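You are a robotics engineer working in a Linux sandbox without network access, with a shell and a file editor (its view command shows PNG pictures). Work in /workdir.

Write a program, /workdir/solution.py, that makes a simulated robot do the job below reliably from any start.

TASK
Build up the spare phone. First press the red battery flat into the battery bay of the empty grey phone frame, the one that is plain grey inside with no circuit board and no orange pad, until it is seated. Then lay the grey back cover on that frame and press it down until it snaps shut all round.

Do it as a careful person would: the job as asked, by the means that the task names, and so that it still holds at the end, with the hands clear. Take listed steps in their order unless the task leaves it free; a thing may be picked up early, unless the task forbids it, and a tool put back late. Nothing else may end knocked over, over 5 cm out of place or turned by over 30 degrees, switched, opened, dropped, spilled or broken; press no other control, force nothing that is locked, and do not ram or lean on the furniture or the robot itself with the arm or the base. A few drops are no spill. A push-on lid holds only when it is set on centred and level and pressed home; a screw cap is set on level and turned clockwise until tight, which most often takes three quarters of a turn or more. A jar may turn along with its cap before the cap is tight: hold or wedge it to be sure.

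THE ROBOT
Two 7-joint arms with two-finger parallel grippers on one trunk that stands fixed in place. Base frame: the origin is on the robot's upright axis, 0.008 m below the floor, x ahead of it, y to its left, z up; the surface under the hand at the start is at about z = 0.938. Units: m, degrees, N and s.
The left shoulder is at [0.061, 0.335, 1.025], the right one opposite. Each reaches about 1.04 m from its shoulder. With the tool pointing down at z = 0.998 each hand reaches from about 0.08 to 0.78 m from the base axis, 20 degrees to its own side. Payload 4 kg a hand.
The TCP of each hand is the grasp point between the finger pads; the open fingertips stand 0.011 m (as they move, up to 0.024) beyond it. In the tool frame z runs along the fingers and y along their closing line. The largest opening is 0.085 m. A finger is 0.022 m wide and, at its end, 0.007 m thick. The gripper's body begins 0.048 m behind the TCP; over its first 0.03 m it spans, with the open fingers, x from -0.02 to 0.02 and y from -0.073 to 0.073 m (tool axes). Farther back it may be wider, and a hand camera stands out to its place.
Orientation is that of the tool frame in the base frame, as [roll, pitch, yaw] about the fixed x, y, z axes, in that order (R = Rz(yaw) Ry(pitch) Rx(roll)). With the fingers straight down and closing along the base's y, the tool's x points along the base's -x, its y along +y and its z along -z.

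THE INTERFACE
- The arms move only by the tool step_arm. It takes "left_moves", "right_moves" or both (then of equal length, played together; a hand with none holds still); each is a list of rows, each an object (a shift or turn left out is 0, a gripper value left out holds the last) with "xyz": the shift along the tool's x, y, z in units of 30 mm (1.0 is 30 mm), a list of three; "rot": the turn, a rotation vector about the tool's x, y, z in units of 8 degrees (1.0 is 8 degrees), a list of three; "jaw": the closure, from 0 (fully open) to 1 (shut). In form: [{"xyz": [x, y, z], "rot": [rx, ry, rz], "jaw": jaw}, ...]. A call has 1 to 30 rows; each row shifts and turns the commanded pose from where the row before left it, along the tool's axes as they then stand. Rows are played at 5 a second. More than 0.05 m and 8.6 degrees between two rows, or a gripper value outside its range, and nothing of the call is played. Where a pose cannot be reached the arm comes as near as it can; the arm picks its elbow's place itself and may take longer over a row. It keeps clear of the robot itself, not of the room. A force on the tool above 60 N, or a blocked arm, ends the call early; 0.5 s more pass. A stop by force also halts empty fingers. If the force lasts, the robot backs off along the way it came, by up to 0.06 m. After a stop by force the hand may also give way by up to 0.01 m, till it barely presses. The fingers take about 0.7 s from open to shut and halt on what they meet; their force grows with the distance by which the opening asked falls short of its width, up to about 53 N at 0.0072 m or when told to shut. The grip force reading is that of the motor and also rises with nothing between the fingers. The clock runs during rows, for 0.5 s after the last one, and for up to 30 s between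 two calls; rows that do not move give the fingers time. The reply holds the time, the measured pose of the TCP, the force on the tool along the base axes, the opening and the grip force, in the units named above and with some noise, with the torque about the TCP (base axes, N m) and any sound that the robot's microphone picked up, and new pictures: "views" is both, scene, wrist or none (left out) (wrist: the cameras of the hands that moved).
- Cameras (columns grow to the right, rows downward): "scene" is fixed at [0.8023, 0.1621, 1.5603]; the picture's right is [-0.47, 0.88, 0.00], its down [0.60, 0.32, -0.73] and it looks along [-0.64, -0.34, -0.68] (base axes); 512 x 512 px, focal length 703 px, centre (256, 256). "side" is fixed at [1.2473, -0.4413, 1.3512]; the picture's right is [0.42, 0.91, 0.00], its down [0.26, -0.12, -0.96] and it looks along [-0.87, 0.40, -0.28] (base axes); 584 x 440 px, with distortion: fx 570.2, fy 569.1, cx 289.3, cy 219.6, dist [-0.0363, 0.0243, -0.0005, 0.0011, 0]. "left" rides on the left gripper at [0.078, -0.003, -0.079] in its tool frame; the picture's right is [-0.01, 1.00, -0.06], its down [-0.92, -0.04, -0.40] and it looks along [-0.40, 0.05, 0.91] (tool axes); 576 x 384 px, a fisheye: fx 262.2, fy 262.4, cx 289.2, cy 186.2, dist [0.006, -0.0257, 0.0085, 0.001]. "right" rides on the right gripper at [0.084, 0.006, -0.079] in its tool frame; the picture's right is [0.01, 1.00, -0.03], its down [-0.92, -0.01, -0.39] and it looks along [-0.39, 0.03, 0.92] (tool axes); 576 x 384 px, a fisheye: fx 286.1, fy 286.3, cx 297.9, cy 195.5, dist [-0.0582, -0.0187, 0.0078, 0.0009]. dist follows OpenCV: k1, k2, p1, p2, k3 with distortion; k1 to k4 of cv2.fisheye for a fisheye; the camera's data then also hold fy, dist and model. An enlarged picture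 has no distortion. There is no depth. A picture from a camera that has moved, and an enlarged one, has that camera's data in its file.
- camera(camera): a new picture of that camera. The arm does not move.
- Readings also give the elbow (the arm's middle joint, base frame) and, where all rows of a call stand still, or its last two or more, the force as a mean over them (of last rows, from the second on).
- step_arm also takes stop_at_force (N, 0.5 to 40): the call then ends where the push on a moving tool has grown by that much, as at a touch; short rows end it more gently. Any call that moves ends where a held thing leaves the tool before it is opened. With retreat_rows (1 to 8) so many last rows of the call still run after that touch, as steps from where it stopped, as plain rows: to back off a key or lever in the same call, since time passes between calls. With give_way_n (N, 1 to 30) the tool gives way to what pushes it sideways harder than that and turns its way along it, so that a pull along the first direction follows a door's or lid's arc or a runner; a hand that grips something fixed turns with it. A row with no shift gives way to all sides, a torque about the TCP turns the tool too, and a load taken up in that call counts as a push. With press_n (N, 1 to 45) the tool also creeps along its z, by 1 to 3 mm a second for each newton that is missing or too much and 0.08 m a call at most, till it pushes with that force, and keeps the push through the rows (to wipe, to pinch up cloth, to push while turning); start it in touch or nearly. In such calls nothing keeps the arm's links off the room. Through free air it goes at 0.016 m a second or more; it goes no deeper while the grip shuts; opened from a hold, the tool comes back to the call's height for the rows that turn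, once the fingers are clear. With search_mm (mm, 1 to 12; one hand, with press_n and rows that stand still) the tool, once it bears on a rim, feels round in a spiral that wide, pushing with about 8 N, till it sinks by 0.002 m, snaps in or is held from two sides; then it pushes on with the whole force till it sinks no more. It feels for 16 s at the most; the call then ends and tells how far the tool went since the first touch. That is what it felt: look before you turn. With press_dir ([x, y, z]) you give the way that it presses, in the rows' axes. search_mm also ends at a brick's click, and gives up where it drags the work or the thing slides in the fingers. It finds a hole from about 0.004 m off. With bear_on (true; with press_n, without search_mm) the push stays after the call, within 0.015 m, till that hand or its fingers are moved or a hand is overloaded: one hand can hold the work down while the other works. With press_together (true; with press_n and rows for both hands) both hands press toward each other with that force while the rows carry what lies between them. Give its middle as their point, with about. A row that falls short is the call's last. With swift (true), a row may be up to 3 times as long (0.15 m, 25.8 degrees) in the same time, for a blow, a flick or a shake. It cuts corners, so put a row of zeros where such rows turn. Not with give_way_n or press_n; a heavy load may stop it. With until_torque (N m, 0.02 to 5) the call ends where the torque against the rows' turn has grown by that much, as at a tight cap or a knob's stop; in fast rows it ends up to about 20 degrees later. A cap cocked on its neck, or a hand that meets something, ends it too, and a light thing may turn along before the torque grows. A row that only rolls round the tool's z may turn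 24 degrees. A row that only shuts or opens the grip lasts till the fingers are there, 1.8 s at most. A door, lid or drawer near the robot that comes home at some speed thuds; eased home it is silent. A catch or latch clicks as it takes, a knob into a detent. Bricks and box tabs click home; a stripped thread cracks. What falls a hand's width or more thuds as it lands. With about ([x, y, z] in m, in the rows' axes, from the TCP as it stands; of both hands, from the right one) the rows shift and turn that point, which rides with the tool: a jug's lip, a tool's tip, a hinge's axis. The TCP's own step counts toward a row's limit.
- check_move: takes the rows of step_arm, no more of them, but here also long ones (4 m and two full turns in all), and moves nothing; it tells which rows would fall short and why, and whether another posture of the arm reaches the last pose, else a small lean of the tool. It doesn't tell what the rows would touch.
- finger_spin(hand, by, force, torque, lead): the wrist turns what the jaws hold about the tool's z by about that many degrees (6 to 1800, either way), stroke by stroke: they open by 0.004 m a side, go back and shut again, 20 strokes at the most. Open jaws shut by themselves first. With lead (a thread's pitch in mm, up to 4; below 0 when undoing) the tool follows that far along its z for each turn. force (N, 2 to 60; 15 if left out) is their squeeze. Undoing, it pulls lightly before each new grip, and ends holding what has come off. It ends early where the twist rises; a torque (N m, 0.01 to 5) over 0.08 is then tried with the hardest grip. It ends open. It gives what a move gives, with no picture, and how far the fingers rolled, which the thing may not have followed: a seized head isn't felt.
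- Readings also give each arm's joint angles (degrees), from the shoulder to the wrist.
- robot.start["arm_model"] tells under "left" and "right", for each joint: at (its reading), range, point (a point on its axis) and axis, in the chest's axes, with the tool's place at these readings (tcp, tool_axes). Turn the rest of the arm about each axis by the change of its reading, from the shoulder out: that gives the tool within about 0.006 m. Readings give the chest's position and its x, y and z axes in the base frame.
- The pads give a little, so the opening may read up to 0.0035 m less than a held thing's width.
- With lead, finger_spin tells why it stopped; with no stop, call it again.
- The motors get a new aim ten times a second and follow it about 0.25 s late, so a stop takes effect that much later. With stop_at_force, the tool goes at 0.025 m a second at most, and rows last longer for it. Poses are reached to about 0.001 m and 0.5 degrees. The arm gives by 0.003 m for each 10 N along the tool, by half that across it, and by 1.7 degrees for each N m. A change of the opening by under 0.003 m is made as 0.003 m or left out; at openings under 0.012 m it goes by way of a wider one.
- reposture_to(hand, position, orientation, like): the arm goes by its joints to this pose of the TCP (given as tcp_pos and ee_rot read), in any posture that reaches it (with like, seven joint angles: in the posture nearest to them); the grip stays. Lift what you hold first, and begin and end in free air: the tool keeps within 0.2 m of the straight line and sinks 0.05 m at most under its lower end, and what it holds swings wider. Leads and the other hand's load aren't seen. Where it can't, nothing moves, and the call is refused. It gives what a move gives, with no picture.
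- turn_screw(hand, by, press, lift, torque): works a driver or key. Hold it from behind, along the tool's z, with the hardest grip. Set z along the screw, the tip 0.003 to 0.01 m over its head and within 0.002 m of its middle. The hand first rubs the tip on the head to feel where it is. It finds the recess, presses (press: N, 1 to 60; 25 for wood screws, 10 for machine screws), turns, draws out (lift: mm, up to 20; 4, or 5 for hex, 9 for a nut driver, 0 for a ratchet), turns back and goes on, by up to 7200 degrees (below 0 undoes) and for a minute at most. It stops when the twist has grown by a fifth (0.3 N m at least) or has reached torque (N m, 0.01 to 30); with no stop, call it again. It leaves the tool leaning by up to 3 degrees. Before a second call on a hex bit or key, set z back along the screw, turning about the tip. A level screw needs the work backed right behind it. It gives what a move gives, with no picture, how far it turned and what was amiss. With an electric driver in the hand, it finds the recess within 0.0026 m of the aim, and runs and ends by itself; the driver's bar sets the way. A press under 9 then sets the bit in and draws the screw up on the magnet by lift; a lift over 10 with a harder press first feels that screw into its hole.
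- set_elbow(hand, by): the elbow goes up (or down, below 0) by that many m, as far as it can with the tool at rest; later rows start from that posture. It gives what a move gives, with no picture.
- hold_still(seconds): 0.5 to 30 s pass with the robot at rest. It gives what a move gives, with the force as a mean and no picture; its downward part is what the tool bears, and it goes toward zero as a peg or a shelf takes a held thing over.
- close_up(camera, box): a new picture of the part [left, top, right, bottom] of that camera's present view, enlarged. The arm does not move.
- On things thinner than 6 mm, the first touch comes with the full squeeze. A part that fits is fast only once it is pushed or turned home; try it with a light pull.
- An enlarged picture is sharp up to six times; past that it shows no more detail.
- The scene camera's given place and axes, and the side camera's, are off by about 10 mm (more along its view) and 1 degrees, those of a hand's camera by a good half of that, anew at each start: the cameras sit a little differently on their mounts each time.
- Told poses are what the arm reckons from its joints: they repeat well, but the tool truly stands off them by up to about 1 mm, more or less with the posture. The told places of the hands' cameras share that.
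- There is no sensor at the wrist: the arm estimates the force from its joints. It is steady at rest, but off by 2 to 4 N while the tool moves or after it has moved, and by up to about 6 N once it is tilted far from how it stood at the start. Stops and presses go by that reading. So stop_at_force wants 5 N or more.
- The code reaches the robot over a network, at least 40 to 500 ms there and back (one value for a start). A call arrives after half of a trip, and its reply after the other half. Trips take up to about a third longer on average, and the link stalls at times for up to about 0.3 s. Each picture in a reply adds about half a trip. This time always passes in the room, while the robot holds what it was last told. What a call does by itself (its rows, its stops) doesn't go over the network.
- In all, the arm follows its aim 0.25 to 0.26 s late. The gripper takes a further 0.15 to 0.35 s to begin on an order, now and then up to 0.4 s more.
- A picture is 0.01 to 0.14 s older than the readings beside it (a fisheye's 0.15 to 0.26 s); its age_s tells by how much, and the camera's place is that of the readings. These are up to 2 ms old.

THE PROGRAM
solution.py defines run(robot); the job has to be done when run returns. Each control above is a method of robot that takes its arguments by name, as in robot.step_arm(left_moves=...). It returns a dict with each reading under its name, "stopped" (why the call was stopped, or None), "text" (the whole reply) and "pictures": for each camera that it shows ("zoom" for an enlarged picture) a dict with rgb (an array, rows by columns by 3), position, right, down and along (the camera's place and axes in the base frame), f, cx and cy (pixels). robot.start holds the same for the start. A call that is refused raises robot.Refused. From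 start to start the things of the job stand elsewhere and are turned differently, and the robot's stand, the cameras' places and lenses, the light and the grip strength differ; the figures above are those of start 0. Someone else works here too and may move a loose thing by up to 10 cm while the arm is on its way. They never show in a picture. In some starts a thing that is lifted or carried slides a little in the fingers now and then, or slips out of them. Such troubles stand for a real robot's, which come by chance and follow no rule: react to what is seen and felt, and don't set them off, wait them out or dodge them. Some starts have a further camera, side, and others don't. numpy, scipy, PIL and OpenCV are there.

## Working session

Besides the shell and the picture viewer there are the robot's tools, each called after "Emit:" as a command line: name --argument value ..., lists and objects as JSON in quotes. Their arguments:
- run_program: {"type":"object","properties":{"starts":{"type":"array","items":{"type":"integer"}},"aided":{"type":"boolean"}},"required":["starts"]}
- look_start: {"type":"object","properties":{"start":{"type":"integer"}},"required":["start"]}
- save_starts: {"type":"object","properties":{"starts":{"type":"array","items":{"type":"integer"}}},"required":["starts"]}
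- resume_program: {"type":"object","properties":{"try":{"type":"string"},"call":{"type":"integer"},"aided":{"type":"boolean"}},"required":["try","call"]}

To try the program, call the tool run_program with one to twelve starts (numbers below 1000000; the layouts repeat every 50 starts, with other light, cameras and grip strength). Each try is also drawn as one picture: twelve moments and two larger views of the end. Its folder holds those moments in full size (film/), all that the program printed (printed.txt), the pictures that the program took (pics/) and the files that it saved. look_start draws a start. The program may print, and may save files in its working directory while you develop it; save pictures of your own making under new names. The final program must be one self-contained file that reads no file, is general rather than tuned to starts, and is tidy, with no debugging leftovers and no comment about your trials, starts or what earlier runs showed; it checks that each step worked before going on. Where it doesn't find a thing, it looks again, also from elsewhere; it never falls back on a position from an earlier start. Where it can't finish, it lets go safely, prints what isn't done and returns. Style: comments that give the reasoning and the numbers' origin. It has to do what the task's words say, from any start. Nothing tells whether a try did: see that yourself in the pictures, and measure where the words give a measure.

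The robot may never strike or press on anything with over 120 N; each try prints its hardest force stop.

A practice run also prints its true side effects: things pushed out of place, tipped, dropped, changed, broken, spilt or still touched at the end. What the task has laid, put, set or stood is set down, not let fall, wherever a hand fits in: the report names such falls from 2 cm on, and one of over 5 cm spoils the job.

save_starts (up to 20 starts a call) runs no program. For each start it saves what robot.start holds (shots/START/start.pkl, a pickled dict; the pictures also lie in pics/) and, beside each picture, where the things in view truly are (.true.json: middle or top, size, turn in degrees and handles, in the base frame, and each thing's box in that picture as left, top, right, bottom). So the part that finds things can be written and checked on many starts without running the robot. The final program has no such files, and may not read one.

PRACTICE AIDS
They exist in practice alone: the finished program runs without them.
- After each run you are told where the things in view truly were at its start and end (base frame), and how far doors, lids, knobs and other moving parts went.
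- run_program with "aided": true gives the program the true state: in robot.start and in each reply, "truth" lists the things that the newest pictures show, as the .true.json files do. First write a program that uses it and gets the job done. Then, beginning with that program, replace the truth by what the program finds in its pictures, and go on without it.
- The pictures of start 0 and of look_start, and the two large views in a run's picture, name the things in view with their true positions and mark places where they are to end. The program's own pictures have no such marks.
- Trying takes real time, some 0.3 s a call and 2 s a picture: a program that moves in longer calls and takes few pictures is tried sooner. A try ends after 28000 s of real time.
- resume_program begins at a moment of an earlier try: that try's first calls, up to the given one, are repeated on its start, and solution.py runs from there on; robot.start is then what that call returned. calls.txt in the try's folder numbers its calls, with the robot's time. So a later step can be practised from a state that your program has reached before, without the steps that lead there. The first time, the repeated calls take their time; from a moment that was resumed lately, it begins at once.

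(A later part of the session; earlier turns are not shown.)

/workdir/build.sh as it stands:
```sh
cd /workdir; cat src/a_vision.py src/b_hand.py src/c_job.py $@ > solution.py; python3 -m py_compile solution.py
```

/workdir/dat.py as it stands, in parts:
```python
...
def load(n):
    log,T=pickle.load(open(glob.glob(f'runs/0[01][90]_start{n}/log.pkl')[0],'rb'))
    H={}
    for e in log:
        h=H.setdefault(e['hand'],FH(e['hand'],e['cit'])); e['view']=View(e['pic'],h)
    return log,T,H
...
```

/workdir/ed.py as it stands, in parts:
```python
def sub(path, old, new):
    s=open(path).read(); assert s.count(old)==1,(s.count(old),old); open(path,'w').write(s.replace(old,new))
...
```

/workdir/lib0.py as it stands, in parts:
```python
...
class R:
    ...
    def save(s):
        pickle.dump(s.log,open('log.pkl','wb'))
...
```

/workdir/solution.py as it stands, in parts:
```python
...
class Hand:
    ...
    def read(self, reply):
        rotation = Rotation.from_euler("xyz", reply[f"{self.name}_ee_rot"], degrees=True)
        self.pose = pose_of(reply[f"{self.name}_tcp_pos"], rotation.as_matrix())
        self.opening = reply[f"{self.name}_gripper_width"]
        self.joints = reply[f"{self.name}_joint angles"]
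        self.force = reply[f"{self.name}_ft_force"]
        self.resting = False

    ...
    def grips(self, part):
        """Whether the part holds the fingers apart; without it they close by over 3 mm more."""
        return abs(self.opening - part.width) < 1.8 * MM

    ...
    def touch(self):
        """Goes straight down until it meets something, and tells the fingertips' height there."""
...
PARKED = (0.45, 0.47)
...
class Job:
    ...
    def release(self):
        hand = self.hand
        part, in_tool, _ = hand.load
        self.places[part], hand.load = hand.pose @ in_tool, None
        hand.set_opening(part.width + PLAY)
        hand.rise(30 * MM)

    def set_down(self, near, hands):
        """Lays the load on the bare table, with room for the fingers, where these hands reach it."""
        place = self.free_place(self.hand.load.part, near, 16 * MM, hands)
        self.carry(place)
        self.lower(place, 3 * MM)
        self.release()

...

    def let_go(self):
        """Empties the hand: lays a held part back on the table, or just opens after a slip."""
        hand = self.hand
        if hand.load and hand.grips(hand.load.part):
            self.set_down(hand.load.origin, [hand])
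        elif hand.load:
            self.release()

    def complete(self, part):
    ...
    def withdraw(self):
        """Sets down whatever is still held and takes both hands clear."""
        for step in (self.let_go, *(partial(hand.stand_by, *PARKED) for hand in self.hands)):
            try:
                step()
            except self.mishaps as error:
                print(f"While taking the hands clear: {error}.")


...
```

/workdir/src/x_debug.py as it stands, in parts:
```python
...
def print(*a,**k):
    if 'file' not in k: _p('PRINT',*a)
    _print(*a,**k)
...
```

View /workdir/runs/037_start153/film.png

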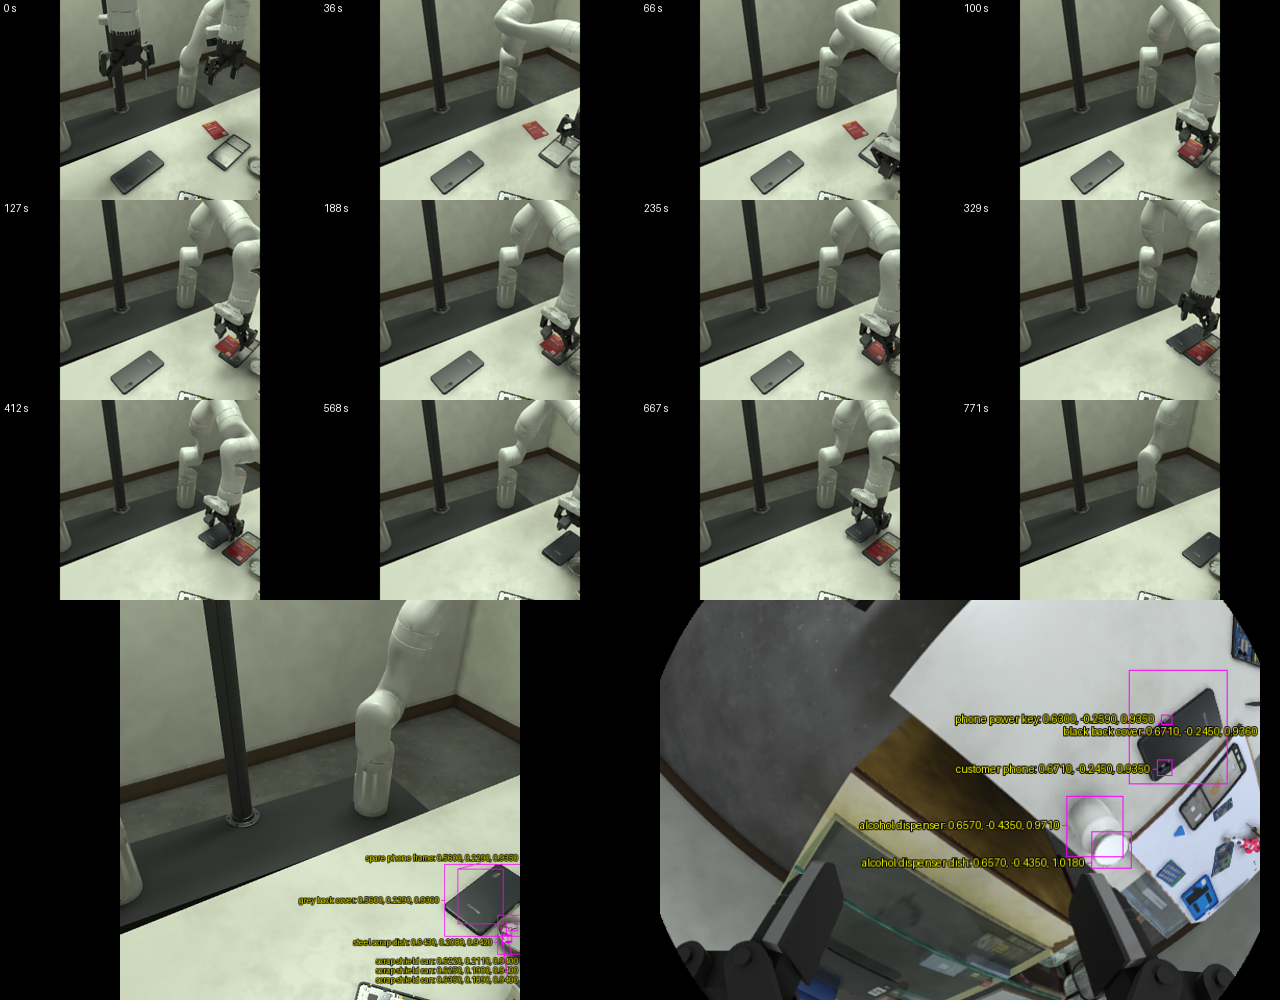

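```bash
cd /workdir && cat ed.py && python3 - <<'E'
exec(open('ed.py').read())
sub(J,'''    def let_go(self):
        """Empties the hand: lays a held part back on the table, or just opens after a slip."""
        hand = self.hand
        if hand.load and hand.grips(hand.load.part):
            self.set_down(hand.load.origin, [hand])
        elif hand.load:
            self.release()
''','''    def let_go(self, on_the_spot=False):
        """Empties the hand: lays a held part down, by default where it lay, or just opens after a slip."""
        hand = self.hand
        if hand.load and hand.grips(hand.load.part):
            if on_the_spot:
                hand.touch()
            else:
                self.set_down(hand.load.origin, [hand])
        if hand.load:
            self.release()
''')
sub(J,'''        """Sets down whatever is still held and takes both hands clear."""
        for step in (self.let_go, *(partial(hand.stand_by, *PARKED) for hand in self.hands)):
''','''        """Sets down whatever is still held, on the spot if need be, and takes both hands clear."""
        steps = [self.let_go, partial(self.let_go, on_the_spot=True)]
        for step in steps + [partial(hand.stand_by, *PARKED) for hand in self.hands]:
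''')
E
sh build.sh && python3 lint.py; awk 'length>110{print FILENAME": "FNR": "length}' solution.py; wc solution.py; grep -n -i -E "debug|trial|start [0-9]|earlier|open\(" solution.py; tail -50 solution.py
```

```text
def sub(path, old, new):
    s=open(path).read(); assert s.count(old)==1,(s.count(old),old); open(path,'w').write(s.replace(old,new))
def between(path, a, b, new):
    s=open(path).read(); i=s.index(a); j=s.index(b,i) if b else len(s); open(path,'w').write(s[:i]+new+s[j:])
V='src/a_vision.py'; J='src/c_job.py'; H='src/b_hand.py'; D='src/x_debug.py'
unused globals {'run'}
unused attrs set()
unknown attrs {'STEP'}
unused def run
unused def __init__
unused def __init__
unused def __init__
unused def __init__
unused local sight {'self'}
[]
 1453 10264 75825 solution.py
        """Empties the hand: lays a held part down, by default where it lay, or just opens after a slip."""
        hand = self.hand
        if hand.load and hand.grips(hand.load.part):
            if on_the_spot:
                hand.touch()
            else:
                self.set_down(hand.load.origin, [hand])
        if hand.load:
            self.release()

    def complete(self, part):
        """Keeps at one part, looking again after each trouble; tells whether it was pressed home."""
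        trouble, failures, slips = None, 0, 0
        while failures < MOST_FAILURES and slips < MOST_SLIPS:
            try:
                self.let_go()
                if isinstance(trouble, Displaced):
                    self.inspect(part)
                elif trouble or part not in self.places:
                    self.survey()
                self.install(part, trouble)
                return True
            except self.mishaps as error:
                print(f"Looking again: {error}.")
                trouble = error
            if isinstance(trouble, Slipped):
                slips += 1
            else:
                failures += 1
                if failures % 4 == 0 and not self.on_frame(part):  # The calibration may be at fault.
                    self.hand.calibrated = False
        return False

    def withdraw(self):
        """Sets down whatever is still held, on the spot if need be, and takes both hands clear."""
        steps = [self.let_go, partial(self.let_go, on_the_spot=True)]
        for step in steps + [partial(hand.stand_by, *PARKED) for hand in self.hands]:
            try:
                step()
            except self.mishaps as error:
                print(f"While taking the hands clear: {error}.")


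def run(robot):
    job = Job(robot)
    while job.to_do and job.complete(job.to_do[0]):
        job.to_do.pop(0)
    for part in job.to_do:
        print(f"Not done: the {part.name} is not pressed home.")
    job.withdraw()
```

Emit:
run_program --starts '[20,21,22,23,24,25,26,27,28,29]' --aided false

```text
start 20: the program ran to its end; ended at 259 s after 146 calls; force stops 0; side effects: none; picture: runs/038_start20/film.png
truly, at the start (base frame, m): spare phone frame middle [0.499, 0.061, 0.941], turned -69.0 degrees; grey back cover middle [0.455, -0.121, 0.942], turned 175.0 degrees; red phone battery middle [0.424, 0.21, 0.94], turned 80.0 degrees; bracket screw middle [0.615, -0.068, 0.946], turned to 0.0 degrees (shut 0.0, open 720.0); battery bracket middle [0.613, -0.053, 0.945], turned to 0.0 degrees (shut 0.0, open 95.0); black phone under repair middle [0.631, -0.039, 0.942], turned -172.0 degrees; black back cover middle [0.635, -0.263, 0.942], turned -166.0 degrees; green phone battery middle [0.629, -0.02, 0.943], turned -172.0 degrees; customer phone middle [0.635, -0.263, 0.941], turned -166.0 degrees; scrap shield can middle [0.585, 0.165, 0.947], turned -167.0 degrees; scrap shield can middle [0.599, 0.178, 0.947], turned 73.0 degrees; steel scrap dish middle [0.596, 0.168, 0.948], turned 73.0 degrees; corroded green board middle [0.591, 0.341, 0.94], turned 175.0 degrees; scrap shield can middle [0.604, 0.16, 0.947], turned -47.0 degrees; cleaner start button middle [0.678, 0.304, 1.012], slid to -0.0 (shut 0.0, open 0.003); alcohol dispenser dish middle [0.647, -0.404, 1.024], slid to -0.0 (shut 0.0, open 0.005)
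truly, at the end (base frame, m): spare phone frame middle [0.49, 0.114, 0.941], turned -70.0 degrees; alcohol dispenser dish middle [0.647, -0.404, 1.024], slid to -0.0 (shut 0.0, open 0.005); alcohol dispenser middle [0.647, -0.404, 0.978], turned 101.0 degrees; corroded green board middle [0.591, 0.341, 0.94], turned 175.0 degrees; black back cover middle [0.635, -0.263, 0.942], turned -166.0 degrees; customer phone middle [0.635, -0.263, 0.941], turned -166.0 degrees; cleaner lid middle [0.789, 0.349, 1.034], turned to -0.0 degrees (shut 0.0, open 100.0); ultrasonic cleaner middle [0.764, 0.348, 0.985], turned -88.0 degrees; scrap shield can middle [0.599, 0.178, 0.947], turned 73.0 degrees; scrap shield can middle [0.585, 0.165, 0.947], turned -167.0 degrees; steel scrap dish middle [0.596, 0.168, 0.948], turned 73.0 degrees; soldering iron lead middle [0.612, 0.772, 0.943]; scrap shield can middle [0.604, 0.16, 0.947], turned -47.0 degrees; blue opening pick middle [0.787, -0.336, 0.949], turned 112.0 degrees; grey back cover middle [0.49, 0.114, 0.942], turned -70.0 degrees; red phone battery middle [0.471, 0.107, 0.943], turned -70.0 degrees
truly, parts that move: bracket screw turns from 0 (shut) to 720 (open) degrees: 0 at the start, 0 to 0 on the way, 0 at the end; battery bracket turns from 0 (shut) to 95 (open) degrees: 0 at the start, 0 to 0 on the way, 0 at the end; cleaner start button slides from 0 (shut) to 3 (open) mm: -0 at the start, -0 to -0 on the way, -0 at the end; alcohol dispenser dish slides from 0 (shut) to 5 (open) mm: -0 at the start, -0 to -0 on the way, -0 at the end; hot plate dial turns from 0 (shut) to 90 (open) degrees: 0 at the start, 0 to 0 on the way, 0 at the end; phone power key slides from 0 (shut) to 1 (open) mm: -0 at the start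, -0 to -0 on the way, -0 at the end; curing lamp button slides from 0 (shut) to 3 (open) mm: -0 at the start, -0 to -0 on the way, -0 at the end; cleaner lid turns from 0 (shut) to 100 (open) degrees: -0 at the start, -0 to -0 on the way, -0 at the end
The battery is pressed home, with a snap; its top is 5.5 to 5.6 mm above the table.
The cover is pressed home, with a snap; its top is 7.4 to 7.5 mm above the table.

start 21: the program ran to its end; ended at 312 s after 169 calls; force stops 0; side effects: none; picture: runs/038_start21/film.png
truly, at the start (base frame, m): spare phone frame middle [0.45, 0.008, 0.933], turned 166.0 degrees; grey back cover middle [0.502, -0.187, 0.934], turned 171.0 degrees; red phone battery middle [0.529, 0.13, 0.932], turned 73.0 degrees; battery bracket middle [0.675, -0.139, 0.937], turned to 0.0 degrees (shut 0.0, open 95.0); black phone under repair middle [0.696, -0.129, 0.934], turned 176.0 degrees; green phone battery middle [0.697, -0.109, 0.934], turned 176.0 degrees; black back cover middle [0.673, -0.355, 0.934], turned 165.0 degrees; customer phone middle [0.673, -0.355, 0.933], turned 165.0 degrees; scrap shield can middle [0.679, 0.057, 0.939], turned -172.0 degrees; alcohol dispenser dish middle [0.621, -0.522, 1.016], slid to -0.0 (shut 0.0, open 0.005); steel scrap dish middle [0.69, 0.059, 0.94], turned 68.0 degrees; scrap shield can middle [0.697, 0.05, 0.939], turned -52.0 degrees; scrap shield can middle [0.694, 0.069, 0.939], turned 68.0 degrees; alcohol dispenser middle [0.621, -0.522, 0.969], turned 109.0 degrees
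truly, at the end (base frame, m): spare phone frame middle [0.452, 0.007, 0.933], turned 165.0 degrees; alcohol dispenser dish middle [0.621, -0.522, 1.016], slid to -0.0 (shut 0.0, open 0.005); alcohol dispenser middle [0.621, -0.522, 0.969], turned 109.0 degrees; black back cover middle [0.673, -0.355, 0.934], turned 165.0 degrees; customer phone middle [0.673, -0.355, 0.933], turned 165.0 degrees; corroded green board middle [0.715, 0.253, 0.931], turned -173.0 degrees; blue opening pick middle [0.814, -0.449, 0.94], turned 104.0 degrees
truly, parts that move: battery bracket turns from 0 (shut) to 95 (open) degrees: 0 at the start, 0 to 0 on the way, 0 at the end; alcohol dispenser dish slides from 0 (shut) to 5 (open) mm: -0 at the start, -0 to -0 on the way, -0 at the end; cleaner start button slides from 0 (shut) to 3 (open) mm: -0 at the start, -0 to -0 on the way, -0 at the end; hot plate dial turns from 0 (shut) to 90 (open) degrees: 0 at the start, 0 to 0 on the way, 0 at the end
The battery is pressed home, with a snap; its top is 5.7 to 5.9 mm above the table.
The cover is pressed home, with a snap; its top is 7.4 to 7.5 mm above the table.

start 22: the program ran to its end; ended at 371 s after 171 calls; force stops 0; side effects: none; picture: runs/038_start22/film.png
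truly, at the start (base frame, m): spare phone frame middle [0.5, 0.04, 0.942], turned -111.0 degrees; grey back cover middle [0.531, -0.172, 0.943], turned 179.0 degrees; red phone battery middle [0.508, 0.15, 0.941], turned 98.0 degrees; green phone battery middle [0.685, -0.075, 0.943], turned -133.0 degrees; battery bracket middle [0.694, -0.111, 0.946], turned to 0.0 degrees (shut 0.0, open 95.0); black phone under repair middle [0.7, -0.088, 0.943], turned -133.0 degrees; corroded green board middle [0.683, 0.295, 0.94], turned 171.0 degrees; scrap shield can middle [0.696, 0.123, 0.948], turned 108.0 degrees; black back cover middle [0.708, -0.316, 0.943], turned -179.0 degrees; scrap shield can middle [0.692, 0.105, 0.948], turned -132.0 degrees; customer phone middle [0.708, -0.316, 0.942], turned -179.0 degrees; steel scrap dish middle [0.699, 0.113, 0.949], turned 108.0 degrees; scrap shield can middle [0.71, 0.111, 0.948], turned -12.0 degrees; cleaner start button middle [0.774, 0.253, 1.012], slid to -0.0 (shut 0.0, open 0.003); hot plate dial middle [0.785, 0.081, 0.997], turned to 0.0 degrees (shut 0.0, open 90.0); alcohol dispenser dish middle [0.69, -0.478, 1.025], slid to -0.0 (shut 0.0, open 0.005)
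truly, at the end (base frame, m): spare phone frame middle [0.501, 0.04, 0.942], turned -111.0 degrees; alcohol dispenser dish middle [0.69, -0.478, 1.025], slid to -0.0 (shut 0.0, open 0.005); alcohol dispenser middle [0.69, -0.478, 0.978], turned 118.0 degrees; corroded green board middle [0.683, 0.295, 0.94], turned 171.0 degrees; black back cover middle [0.708, -0.316, 0.943], turned -179.0 degrees; customer phone middle [0.708, -0.316, 0.942], turned -179.0 degrees; cleaner start button middle [0.774, 0.253, 1.012], slid to -0.0 (shut 0.0, open 0.003)
truly, parts that move: battery bracket turns from 0 (shut) to 95 (open) degrees: 0 at the start, 0 to 0 on the way, 0 at the end; cleaner start button slides from 0 (shut) to 3 (open) mm: -0 at the start, -0 to -0 on the way, -0 at the end; hot plate dial turns from 0 (shut) to 90 (open) degrees: 0 at the start, 0 to 0 on the way, 0 at the end; alcohol dispenser dish slides from 0 (shut) to 5 (open) mm: -0 at the start, -0 to -0 on the way, -0 at the end; cleaner lid turns from 0 (shut) to 100 (open) degrees: -0 at the start, -0 to -0 on the way, -0 at the end
The battery is pressed home, with a snap; its top is 5.5 to 5.6 mm above the table.
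The cover is pressed home, with a snap; its top is 7.6 to 7.8 mm above the table.

start 23: the program ran to its end; ended at 309 s after 165 calls; force stops 0; side effects: none; picture: runs/038_start23/film.png
truly, at the start (base frame, m): spare phone frame middle [0.553, 0.056, 0.934], turned 124.0 degrees; red phone battery middle [0.51, 0.187, 0.933], turned 79.0 degrees; grey back cover middle [0.562, -0.126, 0.935], turned 178.0 degrees; scrap shield can middle [0.628, 0.194, 0.94], turned 118.0 degrees; scrap shield can middle [0.628, 0.175, 0.94], turned -122.0 degrees; steel scrap dish middle [0.633, 0.185, 0.941], turned 118.0 degrees; scrap shield can middle [0.644, 0.184, 0.94], turned -2.0 degrees; corroded green board middle [0.663, 0.34, 0.933], turned 175.0 degrees; cleaner start button middle [0.757, 0.303, 1.005], slid to -0.0 (shut 0.0, open 0.003); battery bracket middle [0.699, -0.019, 0.938], turned to 0.0 degrees (shut 0.0, open 95.0); black phone under repair middle [0.721, -0.024, 0.935], turned 139.0 degrees; green phone battery middle [0.734, -0.009, 0.936], turned 139.0 degrees; hot plate dial middle [0.786, 0.133, 0.99], turned to 0.0 degrees (shut 0.0, open 90.0)
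truly, at the end (base frame, m): spare phone frame middle [0.554, 0.056, 0.934], turned 124.0 degrees; corroded green board middle [0.663, 0.34, 0.933], turned 175.0 degrees; alcohol dispenser dish middle [0.787, -0.426, 1.017], slid to -0.0 (shut 0.0, open 0.005); cleaner start button middle [0.757, 0.303, 1.005], slid to -0.0 (shut 0.0, open 0.003); alcohol dispenser middle [0.787, -0.426, 0.971], turned 106.0 degrees; scrap shield can middle [0.628, 0.194, 0.94], turned 118.0 degrees; steel scrap dish middle [0.633, 0.185, 0.941], turned 118.0 degrees; scrap shield can middle [0.628, 0.175, 0.94], turned -122.0 degrees; scrap shield can middle [0.644, 0.184, 0.94], turned -2.0 degrees
truly, parts that move: cleaner start button slides from 0 (shut) to 3 (open) mm: -0 at the start, -0 to -0 on the way, -0 at the end; battery bracket turns from 0 (shut) to 95 (open) degrees: 0 at the start, 0 to 0 on the way, 0 at the end; hot plate dial turns from 0 (shut) to 90 (open) degrees: 0 at the start, 0 to 0 on the way, 0 at the end; phone power key slides from 0 (shut) to 1 (open) mm: -0 at the start, -0 to -0 on the way, -0 at the end; bracket screw turns from 0 (shut) to 720 (open) degrees: 0 at the start, 0 to 0 on the way, 0 at the end; alcohol dispenser dish slides from 0 (shut) to 5 (open) mm: -0 at the start, -0 to -0 on the way, -0 at the end; curing lamp button slides from 0 (shut) to 3 (open) mm: -0 at the start, -0 to -0 on the way, -0 at the end; cleaner lid turns from 0 (shut) to 100 (open) degrees: -0 at the start, -0 to -0 on the way, -0 at the end
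The battery is pressed home, with a snap; its top is 5.3 to 5.7 mm above the table.
The cover is pressed home, with a snap; its top is 7.2 to 7.5 mm above the table.

start 24: the program ran to its end; ended at 288 s after 150 calls; force stops 0; side effects: none; picture: runs/038_start24/film.png
truly, at the start (base frame, m): spare phone frame middle [0.522, -0.01, 0.931], turned -91.0 degrees; grey back cover middle [0.464, -0.176, 0.932], turned 172.0 degrees; red phone battery middle [0.465, 0.147, 0.93], turned 99.0 degrees; battery bracket middle [0.64, -0.094, 0.935], turned to 0.0 degrees (shut 0.0, open 95.0); scrap shield can middle [0.617, 0.146, 0.936], turned 141.0 degrees; black back cover middle [0.636, -0.321, 0.932], turned 160.0 degrees; customer phone middle [0.636, -0.321, 0.931], turned 160.0 degrees; scrap shield can middle [0.624, 0.128, 0.936], turned -99.0 degrees; steel scrap dish middle [0.625, 0.139, 0.938], turned 141.0 degrees; black phone under repair middle [0.661, -0.084, 0.932], turned 175.0 degrees; scrap shield can middle [0.636, 0.143, 0.936], turned 21.0 degrees; green phone battery middle [0.663, -0.065, 0.932], turned 175.0 degrees; corroded green board middle [0.64, 0.283, 0.929], turned -159.0 degrees; cleaner start button middle [0.73, 0.236, 1.001], slid to -0.0 (shut 0.0, open 0.003); coin vibration motor middle [0.745, -0.248, 0.942], turned -180.0 degrees; alcohol dispenser dish middle [0.651, -0.461, 1.014], slid to -0.0 (shut 0.0, open 0.005)
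truly, at the end (base frame, m): spare phone frame middle [0.524, -0.011, 0.931], turned -91.0 degrees; alcohol dispenser dish middle [0.651, -0.461, 1.014], slid to -0.0 (shut 0.0, open 0.005); alcohol dispenser middle [0.651, -0.461, 0.967], turned 51.0 degrees; black back cover middle [0.636, -0.321, 0.932], turned 160.0 degrees; customer phone middle [0.636, -0.321, 0.931], turned 160.0 degrees; corroded green board middle [0.64, 0.283, 0.929], turned -159.0 degrees; cleaner start button middle [0.73, 0.236, 1.001], slid to -0.0 (shut 0.0, open 0.003); blue opening pick middle [0.783, -0.411, 0.938], turned 107.0 degrees; soldering iron lead middle [0.704, 0.708, 0.932]; phone middle frame middle [0.767, -0.316, 0.94], turned -180.0 degrees; curing lamp button middle [0.837, 0.393, 0.997], slid to -0.0 (shut 0.0, open 0.003)
truly, parts that move: battery bracket turns from 0 (shut) to 95 (open) degrees: 0 at the start, 0 to 0 on the way, 0 at the end; cleaner start button slides from 0 (shut) to 3 (open) mm: -0 at the start, -0 to -0 on the way, -0 at the end; alcohol dispenser dish slides from 0 (shut) to 5 (open) mm: -0 at the start, -0 to -0 on the way, -0 at the end; hot plate dial turns from 0 (shut) to 90 (open) degrees: 0 at the start, 0 to 0 on the way, 0 at the end; bracket screw turns from 0 (shut) to 720 (open) degrees: 0 at the start, 0 to 0 on the way, 0 at the end; curing lamp button slides from 0 (shut) to 3 (open) mm: -0 at the start, -0 to -0 on the way, -0 at the end
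The battery is pressed home, with a snap; its top is 6.0 to 6.0 mm above the table.
The cover is pressed home, with a snap; its top is 7.6 to 7.8 mm above the table.

start 25: the program ran to its end; ended at 357 s after 164 calls; force stops 0; side effects: none; picture: runs/038_start25/film.png
truly, at the start (base frame, m): spare phone frame middle [0.587, 0.022, 0.933], turned 124.0 degrees; grey back cover middle [0.523, -0.184, 0.934], turned 168.0 degrees; red phone battery middle [0.503, 0.141, 0.932], turned 100.0 degrees; battery bracket middle [0.694, -0.093, 0.937], turned to 0.0 degrees (shut 0.0, open 95.0); scrap shield can middle [0.669, 0.167, 0.938], turned -144.0 degrees; scrap shield can middle [0.677, 0.185, 0.938], turned 96.0 degrees; steel scrap dish middle [0.678, 0.174, 0.94], turned 96.0 degrees; black phone under repair middle [0.717, -0.099, 0.934], turned 137.0 degrees; scrap shield can middle [0.688, 0.17, 0.938], turned -24.0 degrees; green phone battery middle [0.73, -0.084, 0.934], turned 137.0 degrees
truly, at the end (base frame, m): spare phone frame middle [0.588, 0.023, 0.933], turned 124.0 degrees; alcohol dispenser dish middle [0.675, -0.502, 1.016], slid to -0.0 (shut 0.0, open 0.005); alcohol dispenser middle [0.675, -0.502, 0.969], turned 60.0 degrees; black back cover middle [0.725, -0.324, 0.934], turned -177.0 degrees; customer phone middle [0.725, -0.324, 0.933], turned -177.0 degrees; corroded green board middle [0.693, 0.276, 0.931], turned 175.0 degrees; cleaner start button middle [0.775, 0.237, 1.003], slid to -0.0 (shut 0.0, open 0.003); scrap shield can middle [0.677, 0.185, 0.938], turned 96.0 degrees
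truly, parts that move: battery bracket turns from 0 (shut) to 95 (open) degrees: 0 at the start, 0 to 0 on the way, 0 at the end; cleaner start button slides from 0 (shut) to 3 (open) mm: -0 at the start, -0 to -0 on the way, -0 at the end; hot plate dial turns from 0 (shut) to 90 (open) degrees: 0 at the start, 0 to 0 on the way, 0 at the end; bracket screw turns from 0 (shut) to 720 (open) degrees: 0 at the start, 0 to 0 on the way, 0 at the end; alcohol dispenser dish slides from 0 (shut) to 5 (open) mm: -0 at the start, -0 to -0 on the way, -0 at the end
The battery is pressed home, with a snap; its top is 5.5 to 5.6 mm above the table.
The cover is pressed home, with a snap; its top is 7.3 to 7.4 mm above the table.

start 26: the program ran to its end; ended at 318 s after 184 calls; force stops 0; side effects: none; picture: runs/038_start26/film.png
truly, at the start (base frame, m): spare phone frame middle [0.563, 0.026, 0.939], turned 132.0 degrees; red phone battery middle [0.522, 0.161, 0.938], turned 67.0 degrees; grey back cover middle [0.541, -0.166, 0.94], turned -171.0 degrees; scrap shield can middle [0.68, 0.178, 0.945], turned -140.0 degrees; scrap shield can middle [0.686, 0.196, 0.945], turned 100.0 degrees; steel scrap dish middle [0.688, 0.185, 0.946], turned 100.0 degrees; scrap shield can middle [0.699, 0.181, 0.945], turned -20.0 degrees; battery bracket middle [0.696, -0.103, 0.943], turned to 0.0 degrees (shut 0.0, open 95.0); black phone under repair middle [0.718, -0.097, 0.94], turned 167.0 degrees; green phone battery middle [0.722, -0.078, 0.94], turned 167.0 degrees
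truly, at the end (base frame, m): spare phone frame middle [0.617, 0.005, 0.939], turned 130.0 degrees; alcohol dispenser dish middle [0.66, -0.477, 1.022], slid to -0.0 (shut 0.0, open 0.005); alcohol dispenser middle [0.66, -0.477, 0.975], turned 73.0 degrees; black back cover middle [0.69, -0.331, 0.94], turned -169.0 degrees; customer phone middle [0.69, -0.331, 0.939], turned -169.0 degrees; corroded green board middle [0.719, 0.279, 0.937], turned 159.0 degrees; scrap shield can middle [0.686, 0.196, 0.945], turned 100.0 degrees
truly, parts that move: battery bracket turns from 0 (shut) to 95 (open) degrees: 0 at the start, 0 to 0 on the way, 0 at the end; alcohol dispenser dish slides from 0 (shut) to 5 (open) mm: -0 at the start, -0 to -0 on the way, -0 at the end; hot plate dial turns from 0 (shut) to 90 (open) degrees: 0 at the start, 0 to 0 on the way, 0 at the end; cleaner start button slides from 0 (shut) to 3 (open) mm: -0 at the start, -0 to -0 on the way, -0 at the end; bracket screw turns from 0 (shut) to 720 (open) degrees: 0 at the start, 0 to 0 on the way, 0 at the end
The battery is pressed home, with a snap; its top is 5.8 to 6.0 mm above the table.
The cover is pressed home, with a snap; its top is 7.3 to 7.8 mm above the table.

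start 27: the program ran to its end; ended at 386 s after 197 calls; force stops 0; side effects: none; picture: runs/038_start27/film.png
truly, at the start (base frame, m): spare phone frame middle [0.583, 0.108, 0.923], turned -82.0 degrees; grey back cover middle [0.549, -0.117, 0.924], turned -162.0 degrees; red phone battery middle [0.486, 0.188, 0.922], turned 92.0 degrees; battery bracket middle [0.707, -0.034, 0.927], turned to 0.0 degrees (shut 0.0, open 95.0); green phone battery middle [0.691, 0.0, 0.924], turned -123.0 degrees; black phone under repair middle [0.708, -0.011, 0.924], turned -123.0 degrees; phone power key middle [0.708, -0.282, 0.923], slid to -0.0 (shut 0.0, open 0.001); black back cover middle [0.743, -0.256, 0.924], turned -172.0 degrees; customer phone middle [0.743, -0.256, 0.923], turned -172.0 degrees; scrap shield can middle [0.647, 0.23, 0.929], turned 136.0 degrees; scrap shield can middle [0.652, 0.212, 0.929], turned -104.0 degrees; steel scrap dish middle [0.655, 0.222, 0.93], turned 136.0 degrees; scrap shield can middle [0.665, 0.226, 0.929], turned 16.0 degrees; corroded green board middle [0.651, 0.343, 0.922], turned -167.0 degrees; alcohol dispenser dish middle [0.715, -0.404, 1.006], slid to -0.0 (shut 0.0, open 0.005); alcohol dispenser middle [0.715, -0.404, 0.959], turned 148.0 degrees
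truly, at the end (base frame, m): spare phone frame middle [0.587, 0.105, 0.923], turned -83.0 degrees; alcohol dispenser dish middle [0.715, -0.404, 1.006], slid to -0.0 (shut 0.0, open 0.005); alcohol dispenser middle [0.715, -0.404, 0.959], turned 148.0 degrees; corroded green board middle [0.651, 0.343, 0.922], turned -167.0 degrees; scrap shield can middle [0.647, 0.23, 0.929], turned 136.0 degrees; steel scrap dish middle [0.655, 0.222, 0.93], turned 136.0 degrees; scrap shield can middle [0.665, 0.226, 0.929], turned 16.0 degrees; scrap shield can middle [0.652, 0.212, 0.929], turned -104.0 degrees
truly, parts that move: battery bracket turns from 0 (shut) to 95 (open) degrees: 0 at the start, 0 to 0 on the way, 0 at the end; phone power key slides from 0 (shut) to 1 (open) mm: -0 at the start, -0 to -0 on the way, -0 at the end; alcohol dispenser dish slides from 0 (shut) to 5 (open) mm: -0 at the start, -0 to -0 on the way, -0 at the end; cleaner start button slides from 0 (shut) to 3 (open) mm: -0 at the start, -0 to -0 on the way, -0 at the end; hot plate dial turns from 0 (shut) to 90 (open) degrees: 0 at the start, 0 to 0 on the way, 0 at the end; cleaner lid turns from 0 (shut) to 100 (open) degrees: -0 at the start, -0 to -0 on the way, -0 at the end; curing lamp button slides from 0 (shut) to 3 (open) mm: -0 at the start, -0 to -0 on the way, -0 at the end
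Looking again: the battery slipped out of the fingers.
The battery is pressed home, with a snap; its top is 5.6 to 5.8 mm above the table.
Looking again: the cover slipped out of the fingers.
The cover is pressed home, with a snap; its top is 7.3 to 7.5 mm above the table.

start 28: the program ran to its end; ended at 273 s after 149 calls; force stops 0; side effects: none; picture: runs/038_start28/film.png
truly, at the start (base frame, m): spare phone frame middle [0.452, -0.014, 0.926], turned -68.0 degrees; grey back cover middle [0.504, -0.147, 0.927], turned -158.0 degrees; red phone battery middle [0.462, 0.176, 0.925], turned 105.0 degrees; battery bracket middle [0.653, -0.063, 0.93], turned to 0.0 degrees (shut 0.0, open 95.0); black back cover middle [0.682, -0.278, 0.927], turned 171.0 degrees; customer phone middle [0.682, -0.278, 0.926], turned 171.0 degrees; black phone under repair middle [0.673, -0.053, 0.927], turned 177.0 degrees; green phone battery middle [0.674, -0.033, 0.927], turned 177.0 degrees; scrap shield can middle [0.59, 0.169, 0.932], turned 154.0 degrees; scrap shield can middle [0.6, 0.153, 0.932], turned -86.0 degrees; steel scrap dish middle [0.6, 0.164, 0.933], turned 154.0 degrees; alcohol dispenser dish middle [0.68, -0.453, 1.009], slid to -0.0 (shut 0.0, open 0.005); scrap shield can middle [0.609, 0.17, 0.932], turned 34.0 degrees; alcohol dispenser middle [0.68, -0.453, 0.962], turned 86.0 degrees; corroded green board middle [0.618, 0.309, 0.924], turned 176.0 degrees; phone middle frame middle [0.81, -0.26, 0.935], turned -173.0 degrees
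truly, at the end (base frame, m): spare phone frame middle [0.53, -0.003, 0.926], turned -68.0 degrees; alcohol dispenser dish middle [0.68, -0.453, 1.009], slid to -0.0 (shut 0.0, open 0.005); alcohol dispenser middle [0.68, -0.453, 0.962], turned 86.0 degrees; corroded green board middle [0.618, 0.309, 0.924], turned 176.0 degrees; cleaner start button middle [0.709, 0.284, 0.996], slid to -0.0 (shut 0.0, open 0.003); phone power key middle [0.641, -0.292, 0.926], slid to -0.0 (shut 0.0, open 0.001); black back cover middle [0.682, -0.278, 0.927], turned 171.0 degrees; customer phone middle [0.682, -0.278, 0.926], turned 171.0 degrees; scrap shield can middle [0.59, 0.169, 0.932], turned 154.0 degrees; soldering iron lead middle [0.628, 0.75, 0.927]; cleaner lid middle [0.818, 0.332, 1.019], turned to -0.0 degrees (shut 0.0, open 100.0); scrap shield can middle [0.609, 0.17, 0.932], turned 34.0 degrees; steel scrap dish middle [0.6, 0.164, 0.933], turned 154.0 degrees; ultrasonic cleaner middle [0.793, 0.331, 0.969], turned -86.0 degrees; scrap shield can middle [0.6, 0.153, 0.932], turned -86.0 degrees
truly, parts that move: battery bracket turns from 0 (shut) to 95 (open) degrees: 0 at the start, 0 to 0 on the way, 0 at the end; alcohol dispenser dish slides from 0 (shut) to 5 (open) mm: -0 at the start, -0 to -0 on the way, -0 at the end; cleaner start button slides from 0 (shut) to 3 (open) mm: -0 at the start, -0 to -0 on the way, -0 at the end; hot plate dial turns from 0 (shut) to 90 (open) degrees: 0 at the start, 0 to 0 on the way, 0 at the end; phone power key slides from 0 (shut) to 1 (open) mm: -0 at the start, -0 to -0 on the way, -0 at the end; bracket screw turns from 0 (shut) to 720 (open) degrees: 0 at the start, 0 to 0 on the way, 0 at the end; curing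 lamp button slides from 0 (shut) to 3 (open) mm: -0 at the start, -0 to -0 on the way, -0 at the end; cleaner lid turns from 0 (shut) to 100 (open) degrees: -0 at the start, -0 to -0 on the way, -0 at the end
The battery is pressed home, with a snap; its top is 6.1 to 6.1 mm above the table.
The cover is pressed home, with a snap; its top is 7.6 to 7.9 mm above the table.

start 29: the program ran to its end; ended at 504 s after 289 calls; force stops 0; side effects: none; picture: runs/038_start29/film.png
truly, at the start (base frame, m): spare phone frame middle [0.524, -0.08, 0.93], turned -25.0 degrees; red phone battery middle [0.479, 0.051, 0.929], turned 89.0 degrees; grey back cover middle [0.472, -0.264, 0.931], turned 177.0 degrees; scrap shield can middle [0.649, 0.029, 0.936], turned 168.0 degrees; steel scrap dish middle [0.66, 0.027, 0.937], turned 48.0 degrees; scrap shield can middle [0.667, 0.035, 0.936], turned 48.0 degrees; corroded green board middle [0.675, 0.191, 0.928], turned 162.0 degrees; scrap shield can middle [0.663, 0.017, 0.936], turned -72.0 degrees; cleaner start button middle [0.756, 0.135, 1.0], slid to -0.0 (shut 0.0, open 0.003); phone power key middle [0.599, -0.438, 0.93], slid to -0.0 (shut 0.0, open 0.001); hot plate dial middle [0.753, -0.037, 0.985], turned to 0.0 degrees (shut 0.0, open 90.0); battery bracket middle [0.658, -0.197, 0.934], turned to 0.0 degrees (shut 0.0, open 95.0); black back cover middle [0.637, -0.419, 0.931], turned 178.0 degrees; customer phone middle [0.637, -0.419, 0.93], turned 178.0 degrees; black phone under repair middle [0.678, -0.187, 0.931], turned 178.0 degrees; green phone battery middle [0.678, -0.167, 0.931], turned 178.0 degrees
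truly, at the end (base frame, m): spare phone frame middle [0.58, -0.107, 0.93], turned -16.0 degrees; alcohol dispenser dish middle [0.63, -0.582, 1.013], slid to -0.0 (shut 0.0, open 0.005); alcohol dispenser middle [0.63, -0.582, 0.966], turned 92.0 degrees; black back cover middle [0.637, -0.419, 0.931], turned 178.0 degrees; customer phone middle [0.637, -0.419, 0.93], turned 178.0 degrees; phone middle frame middle [0.772, -0.418, 0.939], turned 178.0 degrees; blue opening pick middle [0.783, -0.514, 0.937], turned 105.0 degrees; soldering iron lead middle [0.748, 0.608, 0.931]; battery bracket middle [0.658, -0.197, 0.934], turned to 0.0 degrees (shut 0.0, open 95.0); small green antenna board middle [0.788, -0.351, 0.941], turned 178.0 degrees
truly, parts that move: cleaner start button slides from 0 (shut) to 3 (open) mm: -0 at the start, -0 to -0 on the way, -0 at the end; phone power key slides from 0 (shut) to 1 (open) mm: -0 at the start, -0 to -0 on the way, -0 at the end; hot plate dial turns from 0 (shut) to 90 (open) degrees: 0 at the start, 0 to 0 on the way, 0 at the end; battery bracket turns from 0 (shut) to 95 (open) degrees: 0 at the start, 0 to 0 on the way, 0 at the end; bracket screw turns from 0 (shut) to 720 (open) degrees: 0 at the start, 0 to 0 on the way, 0 at the end; cleaner lid turns from 0 (shut) to 100 (open) degrees: -0 at the start, -0 to -0 on the way, -0 at the end; alcohol dispenser dish slides from 0 (shut) to 5 (open) mm: -0 at the start, -0 to -0 on the way, -0 at the end
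Looking again: the battery slipped out of the fingers.
Looking again: the battery slipped out of the fingers.
Looking again: the battery slipped out of the fingers.
Looking again: the battery slipped out of the fingers.
Looking again: the battery slipped out of the fingers.
The battery is pressed home, with a snap; its top is 5.8 to 5.8 mm above the table.
Looking again: the cover slipped out of the fingers.
Looking again: the cover slipped out of the fingers.
The cover is pressed home, with a snap; its top is 7.3 to 7.4 mm above the table.
```

```bash
cd /workdir && ls runs/038_start20/film runs/038_start20/pics | head -70; python3 - <<'E'
from PIL import Image, ImageDraw
import glob
ims=[]
for s in range(20,30):
    f=sorted(glob.glob(f'runs/038_start{s}/film/*.png'))[-1]
    im=Image.open(f).convert('RGB'); print(im.size)
    im=im.resize((400,400)); ImageDraw.Draw(im).text((5,5),str(s),fill='yellow'); ims.append(im)
M=Image.new('RGB',(2000,800))
for i,im in enumerate(ims): M.paste(im,(i%5*400,i//5*400))
M.save('/tmp/ends.png')
E
```

```text
runs/038_start20/film:
00_0s.png
01_20s.png
02_36s.png
03_57s.png
04_76s.png
05_100s.png
06_113s.png
07_135s.png
08_164s.png
09_193s.png
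10_229s.png
11_259s.png

runs/038_start20/pics:
000_left.json
000_left.png
000_right.json
000_right.png
000_scene.json
000_scene.png
000_side.json
000_side.png
004_left.json
004_left.png
007_right.json
007_right.png
008_zoom.json
008_zoom.png
009_zoom.json
009_zoom.png
010_zoom.json
010_zoom.png
011_zoom.json
011_zoom.png
016_zoom.json
016_zoom.png
020_zoom.json
020_zoom.png
024_zoom.json
024_zoom.png
028_zoom.json
028_zoom.png
032_zoom.json
032_zoom.png
047_zoom.json
047_zoom.png
048_left.json
048_left.png
049_zoom.json
049_zoom.png
053_zoom.json
053_zoom.png
057_zoom.json
057_zoom.png
068_zoom.json
068_zoom.png
069_zoom.json
069_zoom.png
080_zoom.json
080_zoom.png
081_zoom.json
081_zoom.png
117_zoom.json
117_zoom.png
120_zoom.json
120_zoom.png
132_zoom.json
132_zoom.png
133_zoom.json
(640, 400)
(640, 400)
(640, 400)
(640, 400)
(640, 400)
(640, 400)
(640, 400)
(640, 400)
(640, 400)
(640, 400)
```

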